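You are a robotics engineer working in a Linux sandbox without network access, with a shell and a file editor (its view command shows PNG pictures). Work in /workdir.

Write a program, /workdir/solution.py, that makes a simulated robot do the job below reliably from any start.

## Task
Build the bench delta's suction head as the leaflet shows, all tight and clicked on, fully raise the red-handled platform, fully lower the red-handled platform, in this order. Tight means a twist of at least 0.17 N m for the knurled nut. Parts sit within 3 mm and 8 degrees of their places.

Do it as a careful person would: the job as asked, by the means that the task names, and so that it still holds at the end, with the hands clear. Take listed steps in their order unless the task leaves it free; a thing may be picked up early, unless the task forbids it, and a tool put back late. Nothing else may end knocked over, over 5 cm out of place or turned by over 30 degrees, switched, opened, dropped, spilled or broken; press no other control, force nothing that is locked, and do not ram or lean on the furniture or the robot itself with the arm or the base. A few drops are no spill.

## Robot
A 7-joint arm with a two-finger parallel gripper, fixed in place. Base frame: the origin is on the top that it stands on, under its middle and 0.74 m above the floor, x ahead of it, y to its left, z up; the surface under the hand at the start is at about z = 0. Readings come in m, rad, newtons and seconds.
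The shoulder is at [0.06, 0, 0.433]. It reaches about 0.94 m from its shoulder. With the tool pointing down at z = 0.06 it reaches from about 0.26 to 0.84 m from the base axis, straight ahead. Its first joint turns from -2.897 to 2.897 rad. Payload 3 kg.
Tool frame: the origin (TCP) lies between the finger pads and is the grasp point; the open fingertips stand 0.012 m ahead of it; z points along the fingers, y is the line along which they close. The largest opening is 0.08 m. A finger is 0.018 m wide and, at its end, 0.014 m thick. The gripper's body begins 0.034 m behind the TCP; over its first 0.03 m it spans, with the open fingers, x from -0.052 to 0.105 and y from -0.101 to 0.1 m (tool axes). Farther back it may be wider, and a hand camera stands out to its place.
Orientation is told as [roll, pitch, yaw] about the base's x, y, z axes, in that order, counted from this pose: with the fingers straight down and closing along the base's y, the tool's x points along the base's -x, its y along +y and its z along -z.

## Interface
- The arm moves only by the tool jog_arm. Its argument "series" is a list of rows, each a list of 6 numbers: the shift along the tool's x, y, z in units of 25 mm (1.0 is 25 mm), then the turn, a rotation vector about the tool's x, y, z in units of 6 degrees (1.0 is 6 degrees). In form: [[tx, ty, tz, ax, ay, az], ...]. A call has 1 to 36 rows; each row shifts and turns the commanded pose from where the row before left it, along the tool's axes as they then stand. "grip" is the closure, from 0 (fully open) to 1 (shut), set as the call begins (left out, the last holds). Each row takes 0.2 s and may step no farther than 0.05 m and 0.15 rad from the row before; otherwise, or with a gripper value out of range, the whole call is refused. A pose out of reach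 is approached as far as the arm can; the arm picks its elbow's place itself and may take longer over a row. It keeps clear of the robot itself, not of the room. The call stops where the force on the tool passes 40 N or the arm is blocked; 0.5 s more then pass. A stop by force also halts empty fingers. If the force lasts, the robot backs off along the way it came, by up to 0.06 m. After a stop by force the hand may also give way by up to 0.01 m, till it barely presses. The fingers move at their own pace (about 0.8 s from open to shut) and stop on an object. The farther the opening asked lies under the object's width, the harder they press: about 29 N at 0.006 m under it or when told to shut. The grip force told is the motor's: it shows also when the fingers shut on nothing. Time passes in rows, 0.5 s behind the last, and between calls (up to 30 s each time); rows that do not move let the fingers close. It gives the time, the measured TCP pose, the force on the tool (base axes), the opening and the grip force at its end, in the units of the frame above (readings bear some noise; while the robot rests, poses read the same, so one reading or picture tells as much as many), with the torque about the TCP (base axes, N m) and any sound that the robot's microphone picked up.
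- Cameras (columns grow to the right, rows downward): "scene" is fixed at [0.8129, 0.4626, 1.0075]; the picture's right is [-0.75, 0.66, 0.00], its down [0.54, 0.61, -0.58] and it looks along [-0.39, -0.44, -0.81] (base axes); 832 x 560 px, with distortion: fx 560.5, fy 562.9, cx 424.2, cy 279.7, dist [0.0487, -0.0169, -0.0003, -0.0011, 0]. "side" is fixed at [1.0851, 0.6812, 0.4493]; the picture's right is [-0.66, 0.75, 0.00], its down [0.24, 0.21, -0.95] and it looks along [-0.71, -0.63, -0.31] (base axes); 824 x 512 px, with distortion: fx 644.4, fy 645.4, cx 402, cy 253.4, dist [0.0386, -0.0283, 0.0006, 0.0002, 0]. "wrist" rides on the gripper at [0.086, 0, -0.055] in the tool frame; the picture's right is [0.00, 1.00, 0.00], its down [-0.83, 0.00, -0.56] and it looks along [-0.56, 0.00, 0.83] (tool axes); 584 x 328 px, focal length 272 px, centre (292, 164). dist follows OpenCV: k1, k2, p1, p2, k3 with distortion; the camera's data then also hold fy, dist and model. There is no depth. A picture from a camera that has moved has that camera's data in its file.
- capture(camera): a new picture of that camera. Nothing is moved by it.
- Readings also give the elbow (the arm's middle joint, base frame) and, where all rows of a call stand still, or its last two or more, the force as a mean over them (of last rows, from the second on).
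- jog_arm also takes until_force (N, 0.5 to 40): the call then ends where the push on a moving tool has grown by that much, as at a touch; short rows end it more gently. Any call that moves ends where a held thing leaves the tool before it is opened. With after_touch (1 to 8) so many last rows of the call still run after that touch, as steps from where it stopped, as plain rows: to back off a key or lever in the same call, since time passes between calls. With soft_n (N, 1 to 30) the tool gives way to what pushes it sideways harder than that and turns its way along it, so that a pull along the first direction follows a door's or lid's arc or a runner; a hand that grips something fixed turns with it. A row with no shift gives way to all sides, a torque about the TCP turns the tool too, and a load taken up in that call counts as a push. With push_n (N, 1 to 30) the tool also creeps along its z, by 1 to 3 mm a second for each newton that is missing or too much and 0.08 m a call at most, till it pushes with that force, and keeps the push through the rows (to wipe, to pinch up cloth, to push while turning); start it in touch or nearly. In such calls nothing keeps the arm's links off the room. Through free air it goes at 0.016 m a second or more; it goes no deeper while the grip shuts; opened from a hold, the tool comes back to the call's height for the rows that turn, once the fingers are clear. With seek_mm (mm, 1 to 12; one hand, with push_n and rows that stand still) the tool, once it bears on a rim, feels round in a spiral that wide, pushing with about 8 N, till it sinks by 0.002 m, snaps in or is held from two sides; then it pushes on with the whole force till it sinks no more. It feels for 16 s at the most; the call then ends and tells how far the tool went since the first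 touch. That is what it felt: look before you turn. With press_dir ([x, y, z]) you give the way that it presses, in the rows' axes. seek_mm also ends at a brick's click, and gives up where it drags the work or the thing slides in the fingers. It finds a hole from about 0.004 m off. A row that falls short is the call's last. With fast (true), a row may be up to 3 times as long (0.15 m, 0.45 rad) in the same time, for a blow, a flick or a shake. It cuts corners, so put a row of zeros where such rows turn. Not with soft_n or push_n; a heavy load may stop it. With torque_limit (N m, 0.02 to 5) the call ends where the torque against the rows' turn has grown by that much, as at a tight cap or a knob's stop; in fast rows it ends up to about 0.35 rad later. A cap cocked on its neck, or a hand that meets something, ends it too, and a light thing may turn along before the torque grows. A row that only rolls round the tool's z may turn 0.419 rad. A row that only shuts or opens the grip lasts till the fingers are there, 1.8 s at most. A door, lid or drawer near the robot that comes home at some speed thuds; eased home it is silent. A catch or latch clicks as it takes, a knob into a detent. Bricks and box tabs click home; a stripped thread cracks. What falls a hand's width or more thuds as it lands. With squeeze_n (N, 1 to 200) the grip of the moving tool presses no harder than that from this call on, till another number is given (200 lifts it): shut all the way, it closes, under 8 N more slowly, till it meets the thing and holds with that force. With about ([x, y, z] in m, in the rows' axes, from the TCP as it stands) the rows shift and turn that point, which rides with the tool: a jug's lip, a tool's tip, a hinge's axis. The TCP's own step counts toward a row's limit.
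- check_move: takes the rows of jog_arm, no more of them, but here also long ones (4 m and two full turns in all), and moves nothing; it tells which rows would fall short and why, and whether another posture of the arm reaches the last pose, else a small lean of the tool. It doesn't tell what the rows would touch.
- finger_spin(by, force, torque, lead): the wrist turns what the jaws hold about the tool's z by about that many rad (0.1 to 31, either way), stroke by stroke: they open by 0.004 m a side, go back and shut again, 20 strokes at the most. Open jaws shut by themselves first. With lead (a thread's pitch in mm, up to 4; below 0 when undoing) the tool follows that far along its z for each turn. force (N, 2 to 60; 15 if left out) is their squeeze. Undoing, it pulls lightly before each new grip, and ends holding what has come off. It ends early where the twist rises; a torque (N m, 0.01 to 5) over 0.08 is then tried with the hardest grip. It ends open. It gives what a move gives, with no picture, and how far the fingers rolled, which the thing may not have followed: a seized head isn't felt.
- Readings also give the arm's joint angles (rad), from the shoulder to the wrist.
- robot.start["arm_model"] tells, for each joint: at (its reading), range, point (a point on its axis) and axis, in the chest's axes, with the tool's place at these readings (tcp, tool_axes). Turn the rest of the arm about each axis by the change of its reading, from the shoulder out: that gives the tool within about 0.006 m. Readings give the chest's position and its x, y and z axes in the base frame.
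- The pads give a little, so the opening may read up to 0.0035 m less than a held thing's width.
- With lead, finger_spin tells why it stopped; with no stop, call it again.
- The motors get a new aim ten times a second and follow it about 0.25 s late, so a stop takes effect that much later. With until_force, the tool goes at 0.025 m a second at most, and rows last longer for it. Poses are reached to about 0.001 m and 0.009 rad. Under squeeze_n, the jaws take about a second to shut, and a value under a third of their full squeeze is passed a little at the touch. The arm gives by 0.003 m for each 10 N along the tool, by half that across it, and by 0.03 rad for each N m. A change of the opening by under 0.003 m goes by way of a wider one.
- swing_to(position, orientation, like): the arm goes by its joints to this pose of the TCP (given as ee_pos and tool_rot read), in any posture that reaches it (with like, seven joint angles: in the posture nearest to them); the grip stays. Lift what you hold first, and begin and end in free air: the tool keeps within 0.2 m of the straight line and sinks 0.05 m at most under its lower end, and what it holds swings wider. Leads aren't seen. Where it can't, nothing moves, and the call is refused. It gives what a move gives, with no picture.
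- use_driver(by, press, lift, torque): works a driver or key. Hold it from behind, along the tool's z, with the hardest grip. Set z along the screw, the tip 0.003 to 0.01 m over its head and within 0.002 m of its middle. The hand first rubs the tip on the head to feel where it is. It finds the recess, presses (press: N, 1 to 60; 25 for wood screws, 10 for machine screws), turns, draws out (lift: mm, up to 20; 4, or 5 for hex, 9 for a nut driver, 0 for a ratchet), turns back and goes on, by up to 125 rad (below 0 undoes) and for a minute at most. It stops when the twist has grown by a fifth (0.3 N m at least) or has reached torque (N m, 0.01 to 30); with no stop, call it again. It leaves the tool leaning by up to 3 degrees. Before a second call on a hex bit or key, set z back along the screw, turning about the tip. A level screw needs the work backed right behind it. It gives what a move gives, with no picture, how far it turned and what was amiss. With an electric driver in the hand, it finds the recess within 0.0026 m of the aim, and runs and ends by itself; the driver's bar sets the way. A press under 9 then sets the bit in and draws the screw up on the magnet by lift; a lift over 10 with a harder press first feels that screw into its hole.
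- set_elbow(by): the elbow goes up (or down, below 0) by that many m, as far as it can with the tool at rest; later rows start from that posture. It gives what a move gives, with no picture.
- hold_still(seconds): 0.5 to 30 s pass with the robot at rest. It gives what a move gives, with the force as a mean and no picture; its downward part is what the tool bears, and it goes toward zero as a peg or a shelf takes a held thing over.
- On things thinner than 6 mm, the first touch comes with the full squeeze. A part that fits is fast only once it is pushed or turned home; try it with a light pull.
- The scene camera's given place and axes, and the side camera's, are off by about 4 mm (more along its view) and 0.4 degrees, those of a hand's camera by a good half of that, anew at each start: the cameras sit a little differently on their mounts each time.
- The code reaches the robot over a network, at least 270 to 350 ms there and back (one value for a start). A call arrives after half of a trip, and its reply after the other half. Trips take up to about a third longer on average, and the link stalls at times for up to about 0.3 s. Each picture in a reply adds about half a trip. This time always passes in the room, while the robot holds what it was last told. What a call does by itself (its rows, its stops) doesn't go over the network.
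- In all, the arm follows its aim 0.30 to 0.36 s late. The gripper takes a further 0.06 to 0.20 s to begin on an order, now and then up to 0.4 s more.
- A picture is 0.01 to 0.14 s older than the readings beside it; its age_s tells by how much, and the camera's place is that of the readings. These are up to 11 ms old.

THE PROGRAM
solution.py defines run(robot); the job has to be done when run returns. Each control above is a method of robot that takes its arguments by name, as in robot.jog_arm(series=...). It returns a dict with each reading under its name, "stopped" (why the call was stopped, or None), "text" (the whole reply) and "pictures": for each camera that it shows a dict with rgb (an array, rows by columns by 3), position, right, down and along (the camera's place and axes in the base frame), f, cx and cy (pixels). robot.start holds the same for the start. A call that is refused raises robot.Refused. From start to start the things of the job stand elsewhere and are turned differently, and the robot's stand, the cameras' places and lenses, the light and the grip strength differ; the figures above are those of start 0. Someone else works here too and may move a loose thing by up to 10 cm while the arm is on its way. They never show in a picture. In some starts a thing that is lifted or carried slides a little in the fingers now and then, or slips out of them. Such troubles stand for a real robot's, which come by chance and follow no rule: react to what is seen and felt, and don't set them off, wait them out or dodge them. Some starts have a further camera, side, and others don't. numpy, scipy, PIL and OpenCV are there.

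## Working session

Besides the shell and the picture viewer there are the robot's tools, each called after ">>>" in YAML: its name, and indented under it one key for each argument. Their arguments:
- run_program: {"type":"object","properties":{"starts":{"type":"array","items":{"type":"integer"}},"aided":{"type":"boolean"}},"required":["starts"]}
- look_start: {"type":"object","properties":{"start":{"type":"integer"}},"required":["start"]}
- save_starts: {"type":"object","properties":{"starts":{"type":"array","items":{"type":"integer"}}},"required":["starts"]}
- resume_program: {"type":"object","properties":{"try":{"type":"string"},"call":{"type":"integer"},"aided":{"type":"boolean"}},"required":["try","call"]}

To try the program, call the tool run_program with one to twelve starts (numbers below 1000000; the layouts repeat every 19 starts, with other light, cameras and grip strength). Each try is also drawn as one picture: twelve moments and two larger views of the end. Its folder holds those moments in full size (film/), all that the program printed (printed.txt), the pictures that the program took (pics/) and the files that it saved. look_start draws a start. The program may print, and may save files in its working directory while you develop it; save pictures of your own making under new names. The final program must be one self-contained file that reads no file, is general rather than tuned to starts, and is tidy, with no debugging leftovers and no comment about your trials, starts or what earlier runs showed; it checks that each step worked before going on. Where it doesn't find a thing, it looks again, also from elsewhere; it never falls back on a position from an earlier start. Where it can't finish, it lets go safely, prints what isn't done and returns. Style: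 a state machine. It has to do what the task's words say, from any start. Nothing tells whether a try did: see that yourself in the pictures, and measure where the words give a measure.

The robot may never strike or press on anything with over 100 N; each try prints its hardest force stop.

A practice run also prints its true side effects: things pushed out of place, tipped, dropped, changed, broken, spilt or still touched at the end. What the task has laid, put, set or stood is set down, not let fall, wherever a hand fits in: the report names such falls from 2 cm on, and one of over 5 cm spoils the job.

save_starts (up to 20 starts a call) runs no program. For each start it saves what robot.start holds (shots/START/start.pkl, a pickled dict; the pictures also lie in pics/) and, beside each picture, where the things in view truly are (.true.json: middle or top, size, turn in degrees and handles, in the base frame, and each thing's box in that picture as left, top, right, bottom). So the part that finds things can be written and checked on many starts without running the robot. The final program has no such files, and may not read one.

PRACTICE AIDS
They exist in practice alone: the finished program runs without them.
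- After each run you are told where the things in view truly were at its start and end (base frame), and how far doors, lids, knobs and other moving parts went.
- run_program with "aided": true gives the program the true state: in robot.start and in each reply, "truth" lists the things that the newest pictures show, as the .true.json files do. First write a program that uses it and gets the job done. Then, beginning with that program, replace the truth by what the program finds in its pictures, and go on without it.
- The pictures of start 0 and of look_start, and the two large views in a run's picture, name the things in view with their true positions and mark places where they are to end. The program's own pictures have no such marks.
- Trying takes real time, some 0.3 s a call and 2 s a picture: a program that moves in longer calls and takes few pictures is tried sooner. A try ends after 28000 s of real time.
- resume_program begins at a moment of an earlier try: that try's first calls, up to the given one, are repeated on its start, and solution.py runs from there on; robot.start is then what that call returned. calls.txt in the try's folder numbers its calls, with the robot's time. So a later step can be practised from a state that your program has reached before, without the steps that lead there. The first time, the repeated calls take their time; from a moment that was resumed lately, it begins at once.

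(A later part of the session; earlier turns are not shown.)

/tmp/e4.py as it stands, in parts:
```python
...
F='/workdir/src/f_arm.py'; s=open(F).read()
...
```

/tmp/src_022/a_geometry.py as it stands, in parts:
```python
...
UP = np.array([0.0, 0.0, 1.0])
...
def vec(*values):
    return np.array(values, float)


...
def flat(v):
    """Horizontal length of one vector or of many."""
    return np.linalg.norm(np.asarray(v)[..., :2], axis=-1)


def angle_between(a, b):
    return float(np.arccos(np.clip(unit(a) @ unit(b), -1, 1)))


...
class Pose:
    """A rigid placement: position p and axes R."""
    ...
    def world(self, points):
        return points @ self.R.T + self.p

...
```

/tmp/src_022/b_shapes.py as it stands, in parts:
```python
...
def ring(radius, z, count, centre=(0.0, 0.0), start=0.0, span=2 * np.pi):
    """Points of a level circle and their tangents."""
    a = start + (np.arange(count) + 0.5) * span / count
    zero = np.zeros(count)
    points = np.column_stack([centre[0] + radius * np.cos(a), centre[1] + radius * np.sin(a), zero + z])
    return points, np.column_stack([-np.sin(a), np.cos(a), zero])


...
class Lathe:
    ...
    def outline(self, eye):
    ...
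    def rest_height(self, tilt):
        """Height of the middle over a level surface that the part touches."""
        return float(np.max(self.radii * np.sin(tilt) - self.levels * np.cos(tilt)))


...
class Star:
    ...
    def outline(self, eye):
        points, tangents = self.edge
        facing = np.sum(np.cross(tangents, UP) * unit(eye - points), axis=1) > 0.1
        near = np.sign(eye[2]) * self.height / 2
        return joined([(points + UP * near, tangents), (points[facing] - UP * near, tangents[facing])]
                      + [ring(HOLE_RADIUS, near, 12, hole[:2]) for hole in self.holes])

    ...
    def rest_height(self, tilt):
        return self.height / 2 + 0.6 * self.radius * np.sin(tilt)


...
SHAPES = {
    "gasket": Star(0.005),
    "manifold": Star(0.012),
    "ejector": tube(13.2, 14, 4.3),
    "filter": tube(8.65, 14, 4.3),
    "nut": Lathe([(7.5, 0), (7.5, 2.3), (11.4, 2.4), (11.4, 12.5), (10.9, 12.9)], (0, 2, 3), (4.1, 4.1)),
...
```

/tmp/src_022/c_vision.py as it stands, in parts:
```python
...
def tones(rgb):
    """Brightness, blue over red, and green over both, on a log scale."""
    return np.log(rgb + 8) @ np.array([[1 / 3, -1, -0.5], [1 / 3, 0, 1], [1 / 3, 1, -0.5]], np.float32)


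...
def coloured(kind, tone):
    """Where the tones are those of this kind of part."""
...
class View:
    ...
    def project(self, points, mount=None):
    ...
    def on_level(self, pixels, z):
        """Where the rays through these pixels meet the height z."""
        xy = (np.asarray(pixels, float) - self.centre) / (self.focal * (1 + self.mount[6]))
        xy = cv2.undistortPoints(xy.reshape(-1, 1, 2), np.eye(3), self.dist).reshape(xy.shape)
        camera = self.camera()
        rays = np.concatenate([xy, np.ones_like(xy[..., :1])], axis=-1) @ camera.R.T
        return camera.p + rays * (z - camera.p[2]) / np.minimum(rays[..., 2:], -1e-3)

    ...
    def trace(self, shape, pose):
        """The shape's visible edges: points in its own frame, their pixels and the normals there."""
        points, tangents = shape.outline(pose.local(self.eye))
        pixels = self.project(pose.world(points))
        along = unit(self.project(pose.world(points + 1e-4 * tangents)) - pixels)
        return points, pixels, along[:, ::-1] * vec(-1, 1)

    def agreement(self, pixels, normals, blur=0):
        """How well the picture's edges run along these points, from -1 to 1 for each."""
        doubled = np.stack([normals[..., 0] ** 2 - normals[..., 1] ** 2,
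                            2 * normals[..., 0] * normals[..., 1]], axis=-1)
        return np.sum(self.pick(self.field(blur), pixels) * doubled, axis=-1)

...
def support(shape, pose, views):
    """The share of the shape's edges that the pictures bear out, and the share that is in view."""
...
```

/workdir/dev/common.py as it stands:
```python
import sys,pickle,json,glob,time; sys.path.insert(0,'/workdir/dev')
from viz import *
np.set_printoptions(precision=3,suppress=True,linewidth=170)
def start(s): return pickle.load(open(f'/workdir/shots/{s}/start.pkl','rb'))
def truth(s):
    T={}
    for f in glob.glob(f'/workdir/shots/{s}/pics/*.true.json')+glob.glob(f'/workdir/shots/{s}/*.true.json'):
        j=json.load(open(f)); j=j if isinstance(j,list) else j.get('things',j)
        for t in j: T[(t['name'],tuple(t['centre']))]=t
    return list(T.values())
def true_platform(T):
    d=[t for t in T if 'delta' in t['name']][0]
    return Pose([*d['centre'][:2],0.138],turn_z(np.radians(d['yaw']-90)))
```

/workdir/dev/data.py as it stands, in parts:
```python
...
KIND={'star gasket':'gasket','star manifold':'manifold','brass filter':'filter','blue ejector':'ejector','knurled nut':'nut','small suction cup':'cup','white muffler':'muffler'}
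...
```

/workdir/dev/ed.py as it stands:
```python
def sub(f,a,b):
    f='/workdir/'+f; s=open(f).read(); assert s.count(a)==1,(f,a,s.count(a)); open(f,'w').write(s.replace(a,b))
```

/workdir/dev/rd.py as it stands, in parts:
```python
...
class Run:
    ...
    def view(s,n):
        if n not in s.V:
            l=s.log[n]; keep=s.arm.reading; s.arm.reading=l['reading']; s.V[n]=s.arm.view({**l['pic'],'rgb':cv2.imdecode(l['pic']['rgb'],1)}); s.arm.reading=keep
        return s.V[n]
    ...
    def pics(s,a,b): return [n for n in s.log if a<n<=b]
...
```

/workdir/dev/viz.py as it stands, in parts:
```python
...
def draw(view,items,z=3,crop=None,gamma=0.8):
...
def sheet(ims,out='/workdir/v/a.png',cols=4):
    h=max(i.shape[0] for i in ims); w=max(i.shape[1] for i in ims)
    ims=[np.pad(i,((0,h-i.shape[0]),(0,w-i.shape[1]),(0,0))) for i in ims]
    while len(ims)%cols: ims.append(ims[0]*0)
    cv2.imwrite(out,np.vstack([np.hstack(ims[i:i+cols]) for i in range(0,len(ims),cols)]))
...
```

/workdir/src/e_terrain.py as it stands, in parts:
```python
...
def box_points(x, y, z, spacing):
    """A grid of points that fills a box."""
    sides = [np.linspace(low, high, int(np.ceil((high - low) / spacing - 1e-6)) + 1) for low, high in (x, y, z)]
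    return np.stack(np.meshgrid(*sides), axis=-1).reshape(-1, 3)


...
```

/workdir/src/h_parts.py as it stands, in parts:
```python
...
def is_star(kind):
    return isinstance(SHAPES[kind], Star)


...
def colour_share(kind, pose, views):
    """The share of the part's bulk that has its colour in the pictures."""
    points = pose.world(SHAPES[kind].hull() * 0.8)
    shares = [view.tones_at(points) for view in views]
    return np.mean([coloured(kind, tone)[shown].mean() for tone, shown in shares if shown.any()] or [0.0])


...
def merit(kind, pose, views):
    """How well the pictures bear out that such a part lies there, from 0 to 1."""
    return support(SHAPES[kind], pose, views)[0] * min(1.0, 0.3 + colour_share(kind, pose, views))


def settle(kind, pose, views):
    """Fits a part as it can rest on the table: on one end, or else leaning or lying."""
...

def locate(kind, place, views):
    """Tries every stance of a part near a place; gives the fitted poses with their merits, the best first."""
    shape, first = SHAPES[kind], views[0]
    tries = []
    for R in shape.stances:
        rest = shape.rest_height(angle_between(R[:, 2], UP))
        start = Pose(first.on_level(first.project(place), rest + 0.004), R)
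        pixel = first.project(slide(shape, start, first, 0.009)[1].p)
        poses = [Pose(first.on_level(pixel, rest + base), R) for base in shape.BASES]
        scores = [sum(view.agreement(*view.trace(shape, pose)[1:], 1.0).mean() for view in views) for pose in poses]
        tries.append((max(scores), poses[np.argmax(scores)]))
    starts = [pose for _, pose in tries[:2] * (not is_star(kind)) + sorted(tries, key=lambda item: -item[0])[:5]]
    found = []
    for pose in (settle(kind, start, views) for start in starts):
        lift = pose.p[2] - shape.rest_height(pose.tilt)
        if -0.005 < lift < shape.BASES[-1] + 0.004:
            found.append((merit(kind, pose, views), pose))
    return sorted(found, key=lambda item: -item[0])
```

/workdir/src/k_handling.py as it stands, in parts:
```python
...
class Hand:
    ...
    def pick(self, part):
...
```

View /workdir/v/a.png

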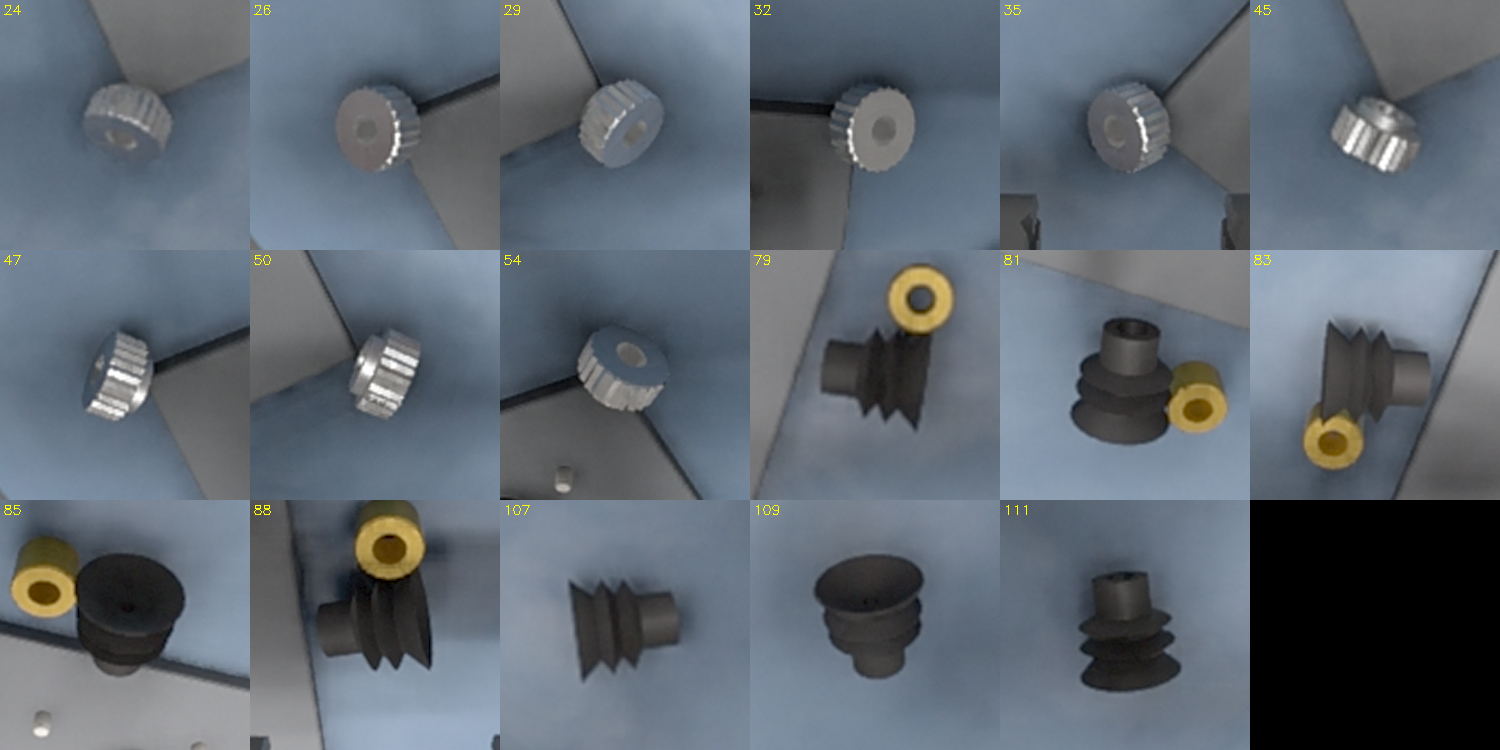

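```bash
cd /workdir; sed -n 138,256p src/c_vision.py; cat > dev/t50.py <<'E'
from rd import *
from data import crop
ims=[]
def go(name,kind,place,ks,start):
    r=Run(name); V=[r.view(k) for k in ks]; F=locate(kind,vec(*place),V)
    print(kind,[(round(m,2),np.round(p.p,4),round(np.degrees(p.tilt))) for m,p in F[:4]])
    F2=locate(kind,vec(*place),[V[i] for i in start]); p=settle(kind,F2[0][1],V)
    print('  alt',round(merit(kind,p,V),2),p.p,round(np.degrees(p.tilt)),[(round(support(SHAPES[kind],p,[v])[0],2),round(colour_share(kind,p,[v]),2)) for v in V])
    for v in V: ims.append(draw(v,[(SHAPES[kind],p)],z=5,crop=(330,330),gamma=0.6))
    while len(ims)%4: ims.append(ims[0]*0)
go('023_start25','nut',(.2754,.47,.011),(54,50,47,45),(2,3))
go('023_start24','cup',(.0908,.377,.012),(111,109,107),(1,2))
go('023_start24','filter',(.225,.1245,.008),[k for k in Run('023_start24').pics(25,34)][::-1],(0,1,2,3))
sheet(ims,cols=4)
E
python dev/t50.py
```

```text
    def tones_at(self, points):
        """The tones that the picture has at a grid of points, and which of them it shows."""
        pixels = self.project(points)
        return tones(self.colours(pixels)) - self.cast, self.shows(pixels)

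    def field(self, blur):
        """Edge directions as doubled-angle vectors, about unit length on a clear edge."""
        if not self.fields:
            tone = np.log(cv2.GaussianBlur(self.rgb, (0, 0), 0.7) + 25)
            gx = cv2.Scharr(tone, cv2.CV_32F, 1, 0) / 32
            gy = cv2.Scharr(tone, cv2.CV_32F, 0, 1) / 32
            xx, yy, xy = (gx * gx).mean(axis=2), (gy * gy).mean(axis=2), (gx * gy).mean(axis=2)
            self.fields[0] = (np.dstack([xx - yy, 2 * xy]) / (xx + yy + 0.025 ** 2)[..., None]
                              * self.clear[..., None])
        if blur not in self.fields:
            self.fields[blur] = cv2.GaussianBlur(self.fields[0], (0, 0), blur)
        return self.fields[blur]

    def trace(self, shape, pose):
        """The shape's visible edges: points in its own frame, their pixels and the normals there."""
        points, tangents = shape.outline(pose.local(self.eye))
        pixels = self.project(pose.world(points))
        along = unit(self.project(pose.world(points + 1e-4 * tangents)) - pixels)
        return points, pixels, along[:, ::-1] * vec(-1, 1)

    def agreement(self, pixels, normals, blur=0):
        """How well the picture's edges run along these points, from -1 to 1 for each."""
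        doubled = np.stack([normals[..., 0] ** 2 - normals[..., 1] ** 2,
                            2 * normals[..., 0] * normals[..., 1]], axis=-1)
        return np.sum(self.pick(self.field(blur), pixels) * doubled, axis=-1)

    def edges_near(self, pixels, normals, window):
        """Offsets along the normals to the best edge within the window, and a weight for each."""
        s = np.arange(-window - 1.5, window + 1.51, 0.25)
        line = pixels[:, None] + s[:, None] * normals[:, None]
        aside = (normals[:, ::-1] * vec(-1, 1))[:, None]
        profile = (self.colours(line - aside) + self.colours(line) + self.colours(line + aside)) / 3
        slope = np.linalg.norm(profile[:, 6:] - profile[:, :-6], axis=2)
        s = s[3:-3]
        peak = np.zeros_like(slope, bool)
        peak[:, 1:-1] = (slope[:, 1:-1] >= slope[:, :-2]) & (slope[:, 1:-1] >= slope[:, 2:])
        level = profile.mean(axis=(1, 2))[:, None] + 25
        merit = peak * np.sqrt(slope / level) * np.exp(-0.5 * (s / window) ** 2)
        best = merit.argmax(axis=1)
        height = slope[np.arange(len(best)), best][:, None]
        crest = np.clip(slope - 0.65 * height, 0, None) * (np.abs(s - s[best][:, None]) < 1.3)
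        offsets = (crest * s).sum(axis=1) / (crest.sum(axis=1) + 1e-9)
        contrast = (height / level)[:, 0] * (merit.max(axis=1) > 0)
        found = pixels + offsets[:, None] * normals
        weights = (contrast ** 2 / (contrast ** 2 + 0.1 ** 2) * self.shows(pixels) * self.shows(found)
                   * (self.agreement(found, normals) > 0))
        return offsets, weights


def support(shape, pose, views):
    """The share of the shape's edges that the pictures bear out, and the share that is in view."""
    hits, shown = [], []
    for view in views:
        _, pixels, normals = view.trace(shape, pose)
        offsets, weights = view.edges_near(pixels, normals, 1.5)
        found = pixels + offsets[:, None] * normals
        hits.append(np.clip(view.agreement(found, normals) * 1.5, 0, 1) * np.exp(-(offsets / 1.2) ** 2)
                    * (weights > 0))
        shown.append(view.shows(pixels))
    hits, shown = np.concatenate(hits), np.concatenate(shown)
    return hits.sum() / max(shown.sum(), 0.4 * len(shown)), shown.mean()


def fit(shape, start, views, spread, windows, axes=np.eye(3), mount_spread=None):
    """Moves a pose till the shape's edges lie on those of the pictures.

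    spread tells how far it may be off in shift and turn along axes. With mount_spread the
    wrist camera's mount correction is fitted as well, in place.
    """
    mount = views[0].mount
    spread = np.concatenate([spread, np.zeros(7) if mount_spread is None else mount_spread])
    free = np.flatnonzero(spread > 0)
    x = np.concatenate([np.zeros(6), mount])

    def placed(x):
        return Pose(start.p + axes @ x[:3], turn(axes @ x[3:6]) @ start.R)

    for window in windows:
        traces = []
        for view in views:
            points, pixels, normals = view.trace(shape, placed(x))
            offsets, weights = view.edges_near(pixels, normals, window)
            traces.append((points, pixels + offsets[:, None] * normals, normals, weights))
        weights = np.concatenate([trace[3] for trace in traces])

        def misses(x):
            pose, trial = placed(x), None if mount_spread is None else x[6:]
            return np.concatenate([np.sum((view.project(pose.world(points), trial) - found) * normals, axis=1)
                                   for view, (points, found, normals, _) in zip(views, traces)])

        miss = misses(x)
        slopes = np.column_stack([(misses(x + 1e-3 * spread * (np.arange(13) == i)) - miss) / 1e-3
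                                  for i in free])
        now, step = x[free] / spread[free], np.zeros(len(free))
        for softness in (0.6, 0.4, 0.25, 0.25):
            w = weights / (1 + ((miss + slopes @ step) / (softness * window)) ** 2)
            step = -np.linalg.solve(slopes.T @ (slopes * w[:, None]) + np.eye(len(free)),
                                    slopes.T @ (w * miss) + now)
        x[free] += step * spread[free]
        if mount_spread is not None:
            mount[:] = x[6:]
    return placed(x)


def slide(shape, pose, view, reach, blur=1.0):
    """The best level shift of the pose within reach, as (score, pose)."""
    _, pixels, normals = view.trace(shape, pose)
    scale = view.scale(pose.p)
    stride = max(1.0, 1.5 * blur)
    s = np.arange(-np.ceil(reach * scale / stride), np.ceil(reach * scale / stride) + 1) * stride
    shifts = np.stack(np.meshgrid(s, s), axis=-1).reshape(-1, 1, 2)
    scores = view.agreement(pixels + shifts, normals, blur).mean(axis=1)
    best = scores.argmax()
    return scores[best], Pose(view.on_level(view.project(pose.p) + shifts[best, 0], pose.p[2]), pose.R)
nut [(0.47, array([0.2742, 0.4686, 0.0102]), 90), (0.46, array([0.2737, 0.4693, 0.0103]), 89), (0.37, array([0.2759, 0.4719, 0.0101]), 30), (0.35, array([0.2764, 0.4705, 0.01  ]), 29)]
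  alt 0.4 [0.2745 0.4692 0.0105] 83 [(0.38, 0.36), (0.41, 0.82), (0.42, 0.59), (0.45, 0.9)]
cup [(0.31, array([0.0957, 0.3735, 0.0157]), 35), (0.3, array([0.0956, 0.3734, 0.0157]), 36), (0.29, array([0.0873, 0.3773, 0.0133]), 0), (0.29, array([0.0873, 0.3773, 0.0133]), 0)]
  alt 0.28 [0.0986 0.3804 0.0147] 32 [(0.19, 0.77), (0.4, 0.92), (0.29, 0.57)]
filter [(0.59, array([0.2251, 0.1243, 0.008 ]), 89), (0.58, array([0.2249, 0.1242, 0.0078]), 89), (0.49, array([0.2253, 0.1244, 0.0082]), 86), (0.42, array([0.2253, 0.1228, 0.0107]), 34)]
  alt 0.58 [0.225  0.1243 0.0079] 90 [(0.58, 1.0), (0.55, 0.95), (0.58, 1.0), (0.61, 0.95)]
```

View /workdir/v/a.png

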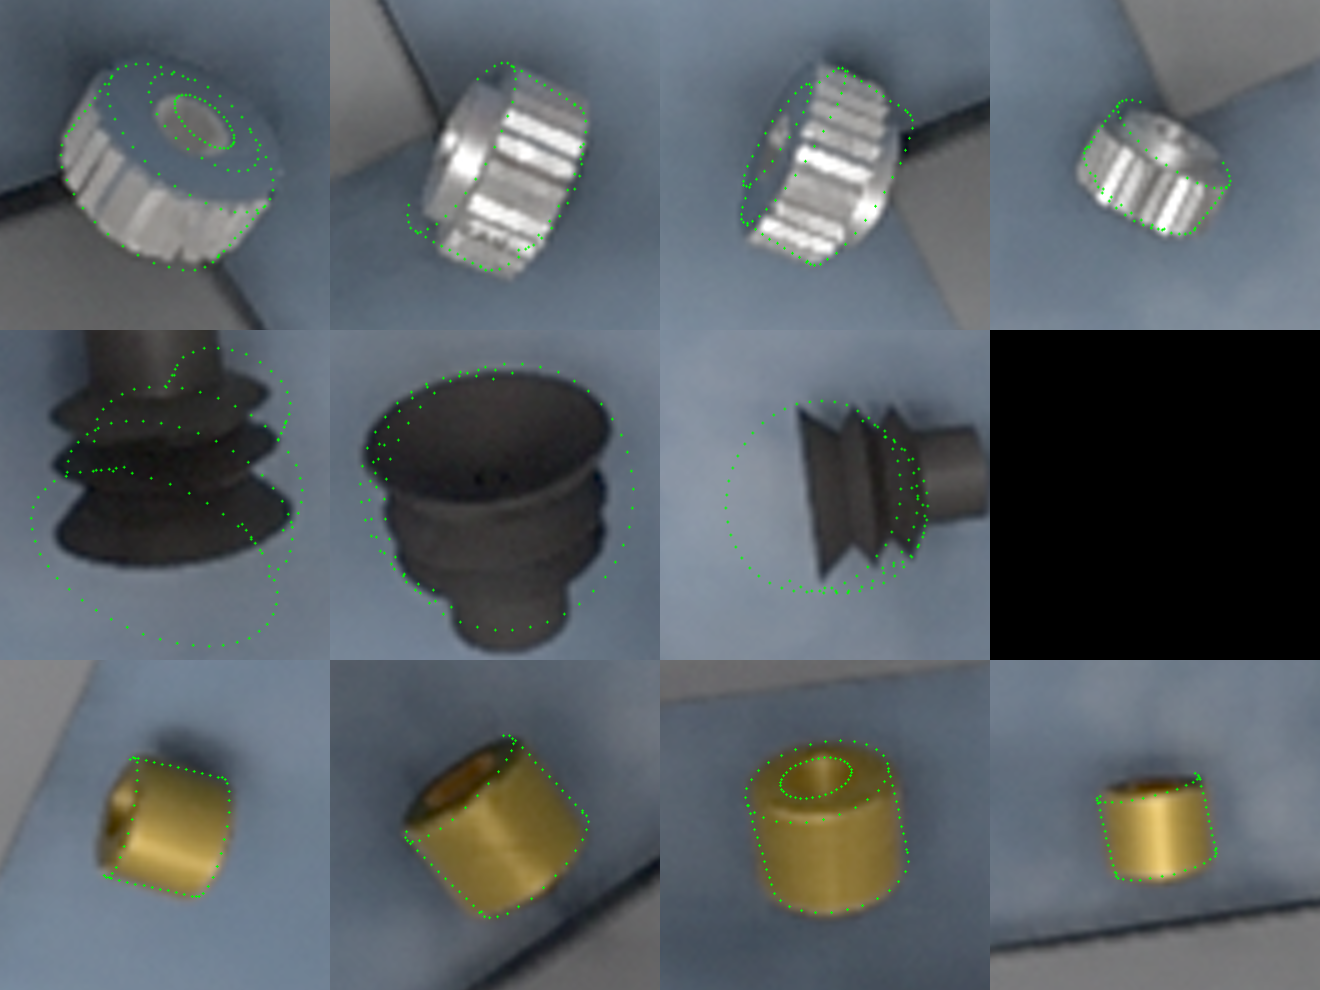

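```bash
cd /workdir; cat > dev/mkset.py <<'E'
"""collects the examinations of dev runs: views cut down to the neighbourhood"""
from rd import *
from data import KIND
out=[]
for d in sorted(glob.glob('/workdir/runs/02[2-9]_start*/data.pkl')+glob.glob('/workdir/runs/018_start*/data.pkl')):
    name=d.split('/')[3]
    try: r=Run(name)
    except Exception as e: print(name,e); continue
    L=r.text.splitlines(); idx=[i for i,l in enumerate(L) if l.startswith('>> ')]
    for a,b in zip(idx,idx[1:]):
        if not L[a].startswith('>> FETCH'): continue
        ex=[re.match(r'examine (\w+) (\d) \[\((\S+), array\(\[(.*?)\]\), (\d+)',l) for l in L[a:b]]; ex=[m for m in ex if m]
        if not ex: continue
        ks=r.pics(int(L[a].split()[-1]),int(L[b].split()[-1]))
        kind=ex[0].group(1); place=np.array(eval(ex[0].group(4)))
        T=[t for k in ks for t in (r.log[k]['truth'] or []) if KIND.get(t['name'])==kind and flat(np.array(t['centre'])-place)<0.02]
        t=T[-1] if T else None
        out.append(dict(run=name,kind=kind,ks=ks,place=place,truth=t,old=[(float(m.group(3)),np.array(eval(m.group(4))),int(m.group(5))) for m in ex],picked=L[b].startswith('>> PICK')))
pickle.dump(out,open('/workdir/dev/exset.pkl','wb'))
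print(len(out),collections.Counter((o['kind'],None if o['truth'] is None else o['truth']['tilt']>8) for o in out))
for o in out:
    if o['truth'] and o['truth']['tilt']>8 and o['kind'] not in('manifold',): print(o['run'],o['kind'],o['ks'],o['truth']['centre'],o['truth']['tilt'],[(m,t) for m,_,t in o['old']],o['picked'])
E
python dev/mkset.py
```

```text
942 Counter({('nut', None): 555, ('filter', False): 78, ('nut', False): 63, ('cup', None): 46, ('manifold', False): 30, ('cup', False): 30, ('filter', True): 27, ('gasket', False): 26, ('ejector', False): 26, ('cup', True): 24, ('nut', True): 10, ('muffler', False): 8, ('muffler', None): 5, ('filter', None): 4, ('ejector', True): 3, ('muffler', True): 3, ('manifold', True): 2, ('ejector', None): 1, ('manifold', None): 1})
018_start21 filter [193, 195, 197, 200] [0.24, 0.178, 0.008] 90 [(0.47, 0), (0.77, 89), (0.75, 89), (0.74, 88)] True
018_start21 filter [204, 206, 208, 211] [0.24, 0.178, 0.008] 90 [(0.56, 30), (0.77, 90), (0.75, 89), (0.73, 88)] True
018_start21 filter [215, 217, 220, 223] [0.24, 0.178, 0.008] 90 [(0.49, 33), (0.75, 89), (0.72, 89), (0.7, 89)] True
018_start21 filter [227, 229, 232, 235] [0.24, 0.178, 0.008] 90 [(0.5, 35), (0.75, 89), (0.74, 89), (0.72, 89)] True
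018_start21 filter [239, 241, 244, 247] [0.24, 0.178, 0.008] 90 [(0.49, 32), (0.76, 88), (0.73, 88), (0.73, 88)] True
018_start21 filter [251, 253, 256, 259] [0.24, 0.178, 0.008] 90 [(0.52, 29), (0.76, 89), (0.73, 89), (0.71, 88)] True
018_start21 filter [263, 265, 267, 270] [0.24, 0.178, 0.008] 90 [(0.6, 15), (0.78, 89), (0.76, 89), (0.74, 88)] True
018_start24 filter [126, 128, 130, 132] [0.225, 0.124, 0.008] 90 [(0.56, 88), (0.58, 89), (0.58, 88), (0.59, 89)] True
018_start24 filter [209, 212, 214, 217] [0.225, 0.124, 0.008] 90 [(0.54, 17), (0.56, 88), (0.6, 85), (0.27, 88)] False
018_start25 nut [253, 255, 257, 259] [0.273, 0.466, 0.011] 46 [(0.58, 43), (0.56, 44), (0.62, 44), (0.66, 44)] True
018_start26 filter [118, 120, 122, 124] [0.008, 0.34, 0.008] 90 [(0.59, 20), (0.52, 34), (0.49, 88), (0.51, 84)] True
018_start26 filter [147, 149] [0.633, -0.162, 0.007] 180 [(0.92, 0), (0.92, 0)] True
018_start26 filter [204, 206] [0.53, 0.2, 0.007] 180 [(0.91, 0), (0.9, 0)] True
018_start26 filter [259, 261] [0.531, 0.2, 0.007] 180 [(0.94, 0), (0.92, 0)] True
018_start26 filter [311, 313] [0.53, 0.2, 0.007] 180 [(0.92, 0), (0.92, 0)] True
018_start26 filter [423, 425] [0.531, 0.2, 0.007] 180 [(0.92, 0), (0.91, 0)] True
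018_start26 filter [480, 482] [0.531, 0.2, 0.007] 180 [(0.94, 0), (0.91, 0)] True
018_start26 filter [535, 537] [0.529, 0.2, 0.007] 180 [(0.94, 0), (0.91, 0)] True
018_start28 ejector [426, 428, 430, 432] [0.362, 0.276, 0.013] 90 [(0.56, 86), (0.61, 85), (0.6, 85), (0.61, 87)] True
018_start28 ejector [455, 457] [0.19, 0.346, 0.007] 180 [(0.93, 0), (0.88, 0)] True
018_start28 ejector [512, 514] [0.199, 0.341, 0.007] 180 [(0.94, 0), (0.88, 0)] True
018_start37 nut [247, 249, 251, 253] [0.492, 0.181, 0.008] 15 [(0.87, 15), (0.64, 0), (0.68, 16), (0.81, 15)] True
022_start21 filter [160, 162, 164, 167] [0.24, 0.178, 0.008] 90 [(0.55, 18), (0.75, 89), (0.73, 89), (0.71, 89)] True
022_start24 filter [146, 148, 151, 156] [0.225, 0.124, 0.008] 90 [(0.55, 21), (0.57, 88), (0.56, 87), (0.57, 85)] True
022_start24 filter [179, 181, 183, 185] [0.08, 0.36, 0.008] 90 [(0.82, 90), (0.79, 90), (0.8, 89), (0.41, 0)] False
022_start24 filter [195, 197, 199, 201] [0.08, 0.36, 0.008] 90 [(0.55, 33), (0.82, 90), (0.82, 90), (0.8, 90)] True
022_start24 filter [224, 226] [0.085, 0.365, 0.007] 180 [(0.95, 15), (0.92, 0)] True
022_start24 cup [460, 462, 464, 466] [0.239, 0.37, 0.013] 84 [(0.42, 0), (0.65, 84), (0.63, 84), (0.28, 180)] False
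022_start24 cup [540] [0.239, 0.37, 0.013] 84 [(0.38, 0)] False
022_start24 cup [544] [0.239, 0.37, 0.013] 84 [(0.38, 30)] False
022_start24 cup [548, 550] [0.239, 0.37, 0.013] 84 [(0.4, 33), (0.36, 43)] False
022_start24 cup [554] [0.239, 0.37, 0.013] 84 [(0.38, 0)] False
022_start24 cup [558] [0.239, 0.37, 0.013] 84 [(0.38, 37)] False
022_start24 cup [562] [0.239, 0.37, 0.013] 84 [(0.37, 0)] False
022_start24 cup [566, 568, 570, 572] [0.239, 0.37, 0.013] 84 [(0.46, 0), (0.68, 84), (0.65, 84), (0.64, 83)] True
022_start25 nut [301, 303, 306, 310] [0.273, 0.466, 0.011] 46 [(0.65, 47), (0.75, 45), (0.72, 45), (0.74, 45)] True
022_start25 muffler [379, 381, 384, 386] [0.233, 0.196, 0.008] 92 [(0.78, 40), (0.76, 97), (0.7, 95), (0.69, 95)] True
022_start25 muffler [408, 411, 414, 417] [0.392, 0.133, 0.008] 92 [(0.78, 98), (0.8, 97), (0.79, 97), (0.7, 94)] True
022_start25 muffler [442, 445, 448, 451] [0.39, 0.129, 0.008] 92 [(0.79, 33), (0.7, 93), (0.7, 93), (0.73, 92)] True
022_start26 filter [123, 125, 127, 129] [0.008, 0.34, 0.008] 90 [(0.57, 21), (0.53, 89), (0.52, 88), (0.52, 85)] True
022_start26 filter [154, 156] [0.611, -0.144, 0.007] 180 [(0.77, 31), (0.91, 0)] True
022_start26 cup [433, 435, 437, 439] [0.086, 0.681, 0.014] 180 [(0.82, 180), (0.79, 180), (0.78, 180), (0.78, 180)] True
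022_start26 cup [462, 464, 466] [-0.055, 0.481, 0.013] 84 [(0.41, 0), (0.56, 82), (0.31, 41)] False
022_start26 cup [527] [-0.055, 0.481, 0.013] 84 [(0.38, 30)] False
022_start26 cup [544, 546, 548] [-0.055, 0.481, 0.013] 84 [(0.41, 30), (0.59, 82), (0.3, 83)] False
022_start26 cup [563] [-0.055, 0.481, 0.013] 84 [(0.38, 31)] False
022_start26 cup [580] [-0.055, 0.481, 0.013] 84 [(0.35, 180)] False
022_start26 cup [597] [-0.055, 0.481, 0.013] 84 [(0.39, 0)] False
022_start26 cup [614] [-0.055, 0.481, 0.013] 84 [(0.38, 35)] False
022_start26 cup [631] [-0.055, 0.481, 0.013] 84 [(0.38, 0)] False
022_start26 cup [648] [-0.055, 0.481, 0.013] 84 [(0.39, 30)] False
022_start26 cup [665, 667] [-0.055, 0.481, 0.013] 84 [(0.41, 0), (0.4, 41)] False
022_start26 cup [671, 673, 675] [-0.055, 0.481, 0.013] 84 [(0.42, 29), (0.41, 42), (0.29, 40)] False
022_start26 cup [679, 681, 683, 685] [-0.055, 0.481, 0.013] 84 [(0.41, 30), (0.6, 82), (0.41, 86), (0.62, 83)] True
022_start30 nut [293, 295, 297, 299] [0.478, 0.26, 0.011] 46 [(0.55, 36), (0.63, 48), (0.7, 48), (0.69, 47)] True
022_start30 nut [558, 560, 562, 564] [0.478, 0.26, 0.011] 46 [(0.63, 49), (0.65, 48), (0.7, 45), (0.7, 45)] True
022_start33 cup [406, 408, 410, 412] [0.127, 0.415, 0.021] 84 [(0.45, 0), (0.68, 83), (0.69, 83), (0.71, 84)] True
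022_start37 nut [291, 293, 295, 297] [0.492, 0.183, 0.008] 16 [(0.87, 16), (0.64, 0), (0.66, 0), (0.8, 15)] True
023_start24 filter [27, 29, 31, 34] [0.225, 0.124, 0.008] 90 [(0.56, 23), (0.6, 90), (0.58, 90), (0.58, 89)] True
023_start24 filter [58, 60] [0.086, 0.369, 0.007] 180 [(0.95, 0), (0.93, 0)] True
023_start24 cup [79, 81, 83, 85] [0.24, 0.369, 0.013] 84 [(0.56, 84), (0.65, 85), (0.6, 84), (0.62, 84)] True
023_start24 cup [107, 109, 111] [0.091, 0.377, 0.013] 84 [(0.41, 0), (0.59, 82), (0.31, 36)] False
023_start25 nut [24, 26, 29, 32] [0.273, 0.466, 0.011] 46 [(0.64, 49), (0.65, 44), (0.62, 45), (0.68, 45)] True
023_start25 nut [45, 47, 50, 54] [0.274, 0.469, 0.011] 90 [(0.55, 51), (0.45, 84), (0.46, 37), (0.45, 89)] False
023_start30 nut [26, 28, 30, 32] [0.478, 0.26, 0.011] 46 [(0.65, 47), (0.62, 48), (0.67, 46), (0.68, 45)] True
023_start35 filter [25, 27, 29, 32] [0.196, 0.167, 0.011] 32 [(0.88, 31), (0.76, 30), (0.75, 33), (0.75, 32)] True
023_start37 nut [27, 29, 31, 33] [0.491, 0.18, 0.01] 31 [(0.76, 28), (0.68, 29), (0.73, 29), (0.74, 30)] True
```

```bash
cd /workdir; cat > /tmp/e4.py <<'E'
import sys; sys.path.insert(0,'/workdir/dev')
from ed import sub
s=open('/workdir/src/h_parts.py').read()
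i=s.index('def locate(')
s=s[:i]+'''def stance_scores(shape, pose, shifts, view, tint):
    """For each shift of a pose, how well edges and colour fit: tint has the part's colour, and it ends at the outline."""
    _, pixels, normals = view.trace(shape, pose)
    moved = (view.project(pose.p + shifts) - view.project(pose.p))[:, None]
    stride = len(pixels) // 80 + 1
    scores = view.agreement(pixels[::stride] + moved, normals[::stride], 1.3).mean(axis=1)
    if isinstance(shape, Lathe):
        middle, ways = view.project(pose.p), ring(1, 0, 16)[0][:, :2]
        hull = view.project(pose.world(shape.hull())) - middle
        rim = hull[np.argmax(hull @ ways.T, axis=0)] + middle + moved
        scores += 0.4 * (view.pick(tint, rim - 2.5 * ways) - view.pick(tint, rim + 2.5 * ways)).mean(axis=1)
    return scores


def locate(kind, place, views):
    """Tries every stance of a part near a place; gives the fitted poses with their merits, the best first."""
    shape, first = SHAPES[kind], views[0]
    tints = [cv2.blur(np.float32(coloured(kind, tones(cv2.blur(view.rgb, (3, 3))) - view.cast)), (3, 3)) for view in views]
    level_shifts = box_points((-0.009, 0.009), (-0.009, 0.009), (0, 0), 0.0015)
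    tries = []
    for R in shape.stances:
        rest = shape.rest_height(angle_between(R[:, 2], UP))
        middles = [first.on_level(first.project(place), rest + base) for base in shape.BASES]
        shifts = np.vstack([middle - middles[1] + level_shifts for middle in middles])
        scores = sum(stance_scores(shape, Pose(middles[1], R), shifts, view, tint) for view, tint in zip(views, tints))
        tries.append((scores.max(), Pose(middles[1] + shifts[scores.argmax()], R)))
    starts = [pose for _, pose in tries[:2] * (not is_star(kind)) + sorted(tries, key=lambda item: -item[0])[:5]]
    found = []
    for pose in (settle(kind, start, views) for start in starts):
        lift = pose.p[2] - shape.rest_height(pose.tilt)
        if -0.005 < lift < shape.BASES[-1] + 0.004:
            found.append((merit(kind, pose, views), pose))
    return sorted(found, key=lambda item: -item[0])
'''
open('/workdir/src/h_parts.py','w').write(s)
E
python /tmp/e4.py; cat > dev/t51.py <<'E'
from rd import *
S=pickle.load(open('/workdir/dev/exset.pkl','rb')); R={}
sel=[o for o in S if o['truth'] and 8<o['truth']['tilt']<170 or o['truth'] and o['kind']=='cup' and o['truth']['tilt']>8]
seen=collections.Counter(); t0=time.time(); n=0
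for o in sel:
    key=(o['run'],o['kind'],tuple(o['truth']['centre'][:2])); seen[key]+=1
    if seen[key]>2 or len(sys.argv)>1 and o['kind'] not in sys.argv[1:]: continue
    if o['run'] not in R: R={o['run']:Run(o['run'])}
    r=R[o['run']]; V=[]; place=o['place']; res=[]
    for k in o['ks']:
        V.insert(0,r.view(k)); F=locate(o['kind'],place,V); n+=1
        if F: place=F[0][1].p; res.append((round(F[0][0],2),round(np.degrees(F[0][1].tilt))))
    print(o['run'],o['kind'],o['truth']['tilt'],'old',[(m,t) for m,_,t in o['old']],'new',res,np.round((place-o['truth']['centre'])*1000,1))
print((time.time()-t0)/n)
E
python dev/t51.py
```

```text
018_start21 filter 90 old [(0.47, 0), (0.77, 89), (0.75, 89), (0.74, 88)] new [(0.71, 88), (0.77, 89), (0.75, 89), (0.74, 88)] [ 0.   0.4 -0.2]
018_start21 filter 90 old [(0.56, 30), (0.77, 90), (0.75, 89), (0.73, 88)] new [(0.55, 31), (0.77, 90), (0.75, 89), (0.73, 88)] [-0.   0.3 -0. ]
018_start24 filter 90 old [(0.56, 88), (0.58, 89), (0.58, 88), (0.59, 89)] new [(0.54, 33), (0.58, 89), (0.58, 88), (0.59, 89)] [ 0.1  0.1 -0.6]
018_start24 filter 90 old [(0.54, 17), (0.56, 88), (0.6, 85), (0.27, 88)] new [(0.57, 88), (0.56, 88), (0.6, 85), (0.44, 85)] [-0.   0.4 -0.4]
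018_start25 nut 46 old [(0.58, 43), (0.56, 44), (0.62, 44), (0.66, 44)] new [(0.57, 42), (0.56, 44), (0.62, 44), (0.65, 44)] [-0.2  0.2 -0.9]
018_start26 filter 90 old [(0.59, 20), (0.52, 34), (0.49, 88), (0.51, 84)] new [(0.57, 19), (0.51, 32), (0.53, 78), (0.5, 84)] [-0.1  0.   0.3]
018_start28 ejector 90 old [(0.56, 86), (0.61, 85), (0.6, 85), (0.61, 87)] new [(0.62, 86), (0.62, 84), (0.6, 85), (0.61, 87)] [-0.8 -0.3 -0.6]
018_start34 manifold 10 old [(0.93, 8), (0.8, 8)] new [(0.93, 8), (0.89, 9)] [  1.6 -13.5  -2.7]
018_start37 nut 15 old [(0.87, 15), (0.64, 0), (0.68, 16), (0.81, 15)] new [(0.83, 0), (0.65, 0), (0.65, 0), (0.81, 15)] [-0.  -0.2 -0.2]
022_start21 filter 90 old [(0.55, 18), (0.75, 89), (0.73, 89), (0.71, 89)] new [(0.46, 29), (0.75, 89), (0.73, 89), (0.72, 89)] [-0.   0.1 -0.1]
022_start24 filter 90 old [(0.55, 21), (0.57, 88), (0.56, 87), (0.57, 85)] new [(0.59, 22), (0.51, 0), (0.56, 86), (0.58, 85)] [ 0.4  0.6 -0.1]
022_start24 filter 90 old [(0.82, 90), (0.79, 90), (0.8, 89), (0.41, 0)] new [(0.82, 90), (0.79, 90), (0.8, 89), (0.75, 90)] [-0.4 -0.  -0.5]
022_start24 filter 90 old [(0.55, 33), (0.82, 90), (0.82, 90), (0.8, 90)] new [(0.82, 90), (0.82, 90), (0.82, 90), (0.8, 90)] [-0.4 -0.1 -0.3]
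022_start24 cup 84 old [(0.42, 0), (0.65, 84), (0.63, 84), (0.28, 180)] new [(0.37, 0), (0.37, 0), (0.39, 91), (0.63, 84)] [ 0.6 -0.4 -0.8]
022_start24 cup 84 old [(0.38, 0)] new [(0.38, 0)] [ 1.4 -2.   0.5]
022_start25 nut 46 old [(0.65, 47), (0.75, 45), (0.72, 45), (0.74, 45)] new [(0.65, 48), (0.75, 45), (0.72, 45), (0.74, 46)] [-0.5  0.4 -0.4]
022_start25 muffler 92 old [(0.78, 40), (0.76, 97), (0.7, 95), (0.69, 95)] new [(0.79, 40), (0.77, 97), (0.7, 95), (0.68, 95)] [0.5 0.1 0. ]
022_start25 muffler 92 old [(0.78, 98), (0.8, 97), (0.79, 97), (0.7, 94)] new [(0.79, 39), (0.8, 97), (0.78, 97), (0.72, 96)] [-0.2  0.6 -0.2]
022_start25 muffler 92 old [(0.79, 33), (0.7, 93), (0.7, 93), (0.73, 92)] new [(0.79, 32), (0.7, 93), (0.7, 93), (0.73, 92)] [-0.1  0.5 -0.1]
022_start26 filter 90 old [(0.57, 21), (0.53, 89), (0.52, 88), (0.52, 85)] new [(0.54, 22), (0.5, 33), (0.51, 90), (0.52, 85)] [-0.8 -0.4 -0. ]
022_start26 cup 180 old [(0.82, 180), (0.79, 180), (0.78, 180), (0.78, 180)] new [(0.82, 180), (0.79, 180), (0.79, 180), (0.78, 180)] [ 0.2  0.3 -0.2]
022_start26 cup 84 old [(0.41, 0), (0.56, 82), (0.31, 41)] new [(0.42, 0), (0.41, 42), (0.32, 42)] [-4.4 -3.4  3. ]
022_start26 cup 84 old [(0.38, 30)] new [(0.36, 180)] [-8.2  0.1 -1.3]
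022_start30 nut 46 old [(0.55, 36), (0.63, 48), (0.7, 48), (0.69, 47)] new [(0.63, 47), (0.63, 48), (0.69, 47), (0.68, 47)] [-0.4 -0.1 -0.1]
022_start30 nut 46 old [(0.63, 49), (0.65, 48), (0.7, 45), (0.7, 45)] new [(0.64, 47), (0.65, 48), (0.69, 45), (0.7, 45)] [-0.5 -0.2 -0.3]
022_start33 cup 84 old [(0.45, 0), (0.68, 83), (0.69, 83), (0.71, 84)] new [(0.47, 0), (0.68, 83), (0.69, 83), (0.71, 84)] [-0.4 -0.1  0.1]
022_start34 manifold 10 old [(0.93, 8), (0.8, 8)] new [(0.93, 8), (0.89, 10)] [  1.6 -13.3  -3. ]
022_start37 nut 16 old [(0.87, 16), (0.64, 0), (0.66, 0), (0.8, 15)] new [(0.87, 16), (0.64, 0), (0.67, 0), (0.8, 15)] [ 0.3 -0.2 -0.4]
023_start24 filter 90 old [(0.56, 23), (0.6, 90), (0.58, 90), (0.58, 89)] new [(0.57, 23), (0.6, 90), (0.58, 88), (0.59, 89)] [ 0.1  0.3 -0.2]
023_start24 cup 84 old [(0.56, 84), (0.65, 85), (0.6, 84), (0.62, 84)] new [(0.35, 86), (0.65, 85), (0.33, 92), (0.62, 84)] [ 0.  -0.5 -0.1]
023_start24 cup 84 old [(0.41, 0), (0.59, 82), (0.31, 36)] new [(0.41, 0), (0.48, 83), (0.31, 35)] [ 4.7 -3.7  2.8]
023_start25 nut 46 old [(0.64, 49), (0.65, 44), (0.62, 45), (0.68, 45)] new [(0.61, 47), (0.65, 44), (0.62, 45), (0.69, 45)] [-0.5  0.2 -0.4]
023_start25 nut 90 old [(0.55, 51), (0.45, 84), (0.46, 37), (0.45, 89)] new [(0.54, 52), (0.47, 42), (0.44, 41), (0.47, 90)] [ 0.2 -0.4 -0.9]
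023_start30 nut 46 old [(0.65, 47), (0.62, 48), (0.67, 46), (0.68, 45)] new [(0.65, 47), (0.62, 48), (0.67, 46), (0.67, 46)] [-0.5 -0.1 -0.7]
023_start35 filter 32 old [(0.88, 31), (0.76, 30), (0.75, 33), (0.75, 32)] new [(0.88, 33), (0.76, 29), (0.75, 33), (0.75, 32)] [-0.8 -0.2 -0.9]
023_start37 nut 31 old [(0.76, 28), (0.68, 29), (0.73, 29), (0.74, 30)] new [(0.76, 28), (0.68, 29), (0.72, 29), (0.74, 29)] [-0.2  0.5 -1.3]
1.0515149705337756
```

```bash
cd /workdir; cat > dev/t52.py <<'E'
from rd import *
r=Run('023_start24'); kind='cup'; shape=SHAPES[kind]
V=[r.view(k) for k in (109,107)]; true=locate(kind,vec(.0908,.377,.012),V)[0][1]
ims=[]
for ks in ((107,),(111,109,107)):
    views=[r.view(k) for k in ks]; true=settle(kind,true,views) if len(ks)>1 else true
    print(merit(kind,true,views),true.p,true.axis)
    tints = [cv2.blur(np.float32(coloured(kind, tones(cv2.blur(view.rgb, (3, 3))) - view.cast)), (3, 3)) for view in views]
    print('true score',[stance_scores(shape,true,np.zeros((1,3)),v,t) for v,t in zip(views,tints)],[stance_scores(shape,true,np.zeros((1,3)),v,t*0) for v,t in zip(views,tints)])
    first=views[0]; place=vec(.0908,.377,.012); level_shifts = box_points((-0.009, 0.009), (-0.009, 0.009), (0, 0), 0.0015); tries=[]
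    for R in shape.stances:
        rest = shape.rest_height(angle_between(R[:, 2], UP))
        middles = [first.on_level(first.project(place), rest + base) for base in shape.BASES]
        shifts = np.vstack([middle - middles[1] + level_shifts for middle in middles])
        scores = sum(stance_scores(shape, Pose(middles[1], R), shifts, view, tint) for view, tint in zip(views, tints))
        tries.append((scores.max(), Pose(middles[1] + shifts[scores.argmax()], R)))
    for s,p in sorted(tries,key=lambda t:-t[0])[:8]:
        q=settle(kind,p,views); print(round(s,2),p.p,round(np.degrees(p.tilt)),round(np.degrees(angle_between(p.axis,true.axis))),'->',round(merit(kind,q,views),2),q.p,round(np.degrees(angle_between(q.axis,true.axis))))
for v,t in zip(views,tints):
    ims.append(draw(v,[(shape,true)],z=5,crop=(400,400),gamma=0.6))
for v,t in zip(views,tints):
    w=copy.copy(v); w.rgb=np.dstack([t*255]*3); ims.append(draw(w,[(shape,true)],z=5,crop=(400,400)))
sheet(ims,cols=3)
E
python dev/t52.py
```

```text
0.24302561015036725 [0.0987 0.3805 0.0146] [ 0.3574 -0.3903  0.8485]
true score [array([0.1752])] [array([0.1363])]
0.54 [0.0893 0.3766 0.0141] 0 32 -> 0.43 [0.0893 0.3765 0.0149] 32
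0.46 [0.0938 0.3747 0.016 ] 35 43 -> 0.29 [0.0945 0.376  0.0146] 38
0.45 [0.0922 0.3745 0.024 ] 35 33 -> 0.33 [0.092  0.3738 0.0242] 33
0.45 [0.0922 0.3664 0.02  ] 35 66 -> 0.32 [0.0919 0.3673 0.0192] 59
0.42 [0.0847 0.3739 0.02  ] 35 21 -> 0.37 [0.0853 0.3755 0.0201] 19
0.42 [0.0847 0.3754 0.02  ] 35 10 -> 0.38 [0.085  0.3738 0.0192] 11
0.41 [0.0922 0.373  0.024 ] 35 66 -> 0.37 [0.0924 0.3744 0.0242] 65
0.41 [0.0953 0.3687 0.016 ] 35 67 -> 0.35 [0.0933 0.3691 0.0151] 58
0.28663528836429497 [0.0987 0.3804 0.0148] [ 0.3645 -0.3838  0.8484]
true score [array([0.0669]), array([0.6222]), array([0.1771])] [array([0.0669]), array([0.4222]), array([0.1326])]
1.05 [0.0952 0.3726 0.016 ] 35 63 -> 0.31 [0.0956 0.3734 0.0158] 65
1.04 [0.0952 0.3741 0.016 ] 35 66 -> 0.29 [0.096  0.3742 0.0159] 68
1.04 [0.0943 0.3771 0.0181] 180 148 -> 0.27 [0.0932 0.3772 0.0161] 148
1.01 [0.0967 0.3786 0.016 ] 35 58 -> 0.3 [0.0964 0.3775 0.0151] 60
1.0 [0.0884 0.3771 0.0141] 0 32 -> 0.29 [0.0884 0.3771 0.0151] 32
0.94 [0.0952 0.3801 0.016 ] 35 51 -> 0.27 [0.0957 0.3805 0.016 ] 54
0.9 [0.0937 0.3696 0.016 ] 35 67 -> 0.23 [0.0941 0.3699 0.0154] 71
0.87 [0.0929 0.3756 0.0142] 88 71 -> 0.38 [0.0915 0.3761 0.0131] 66
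```

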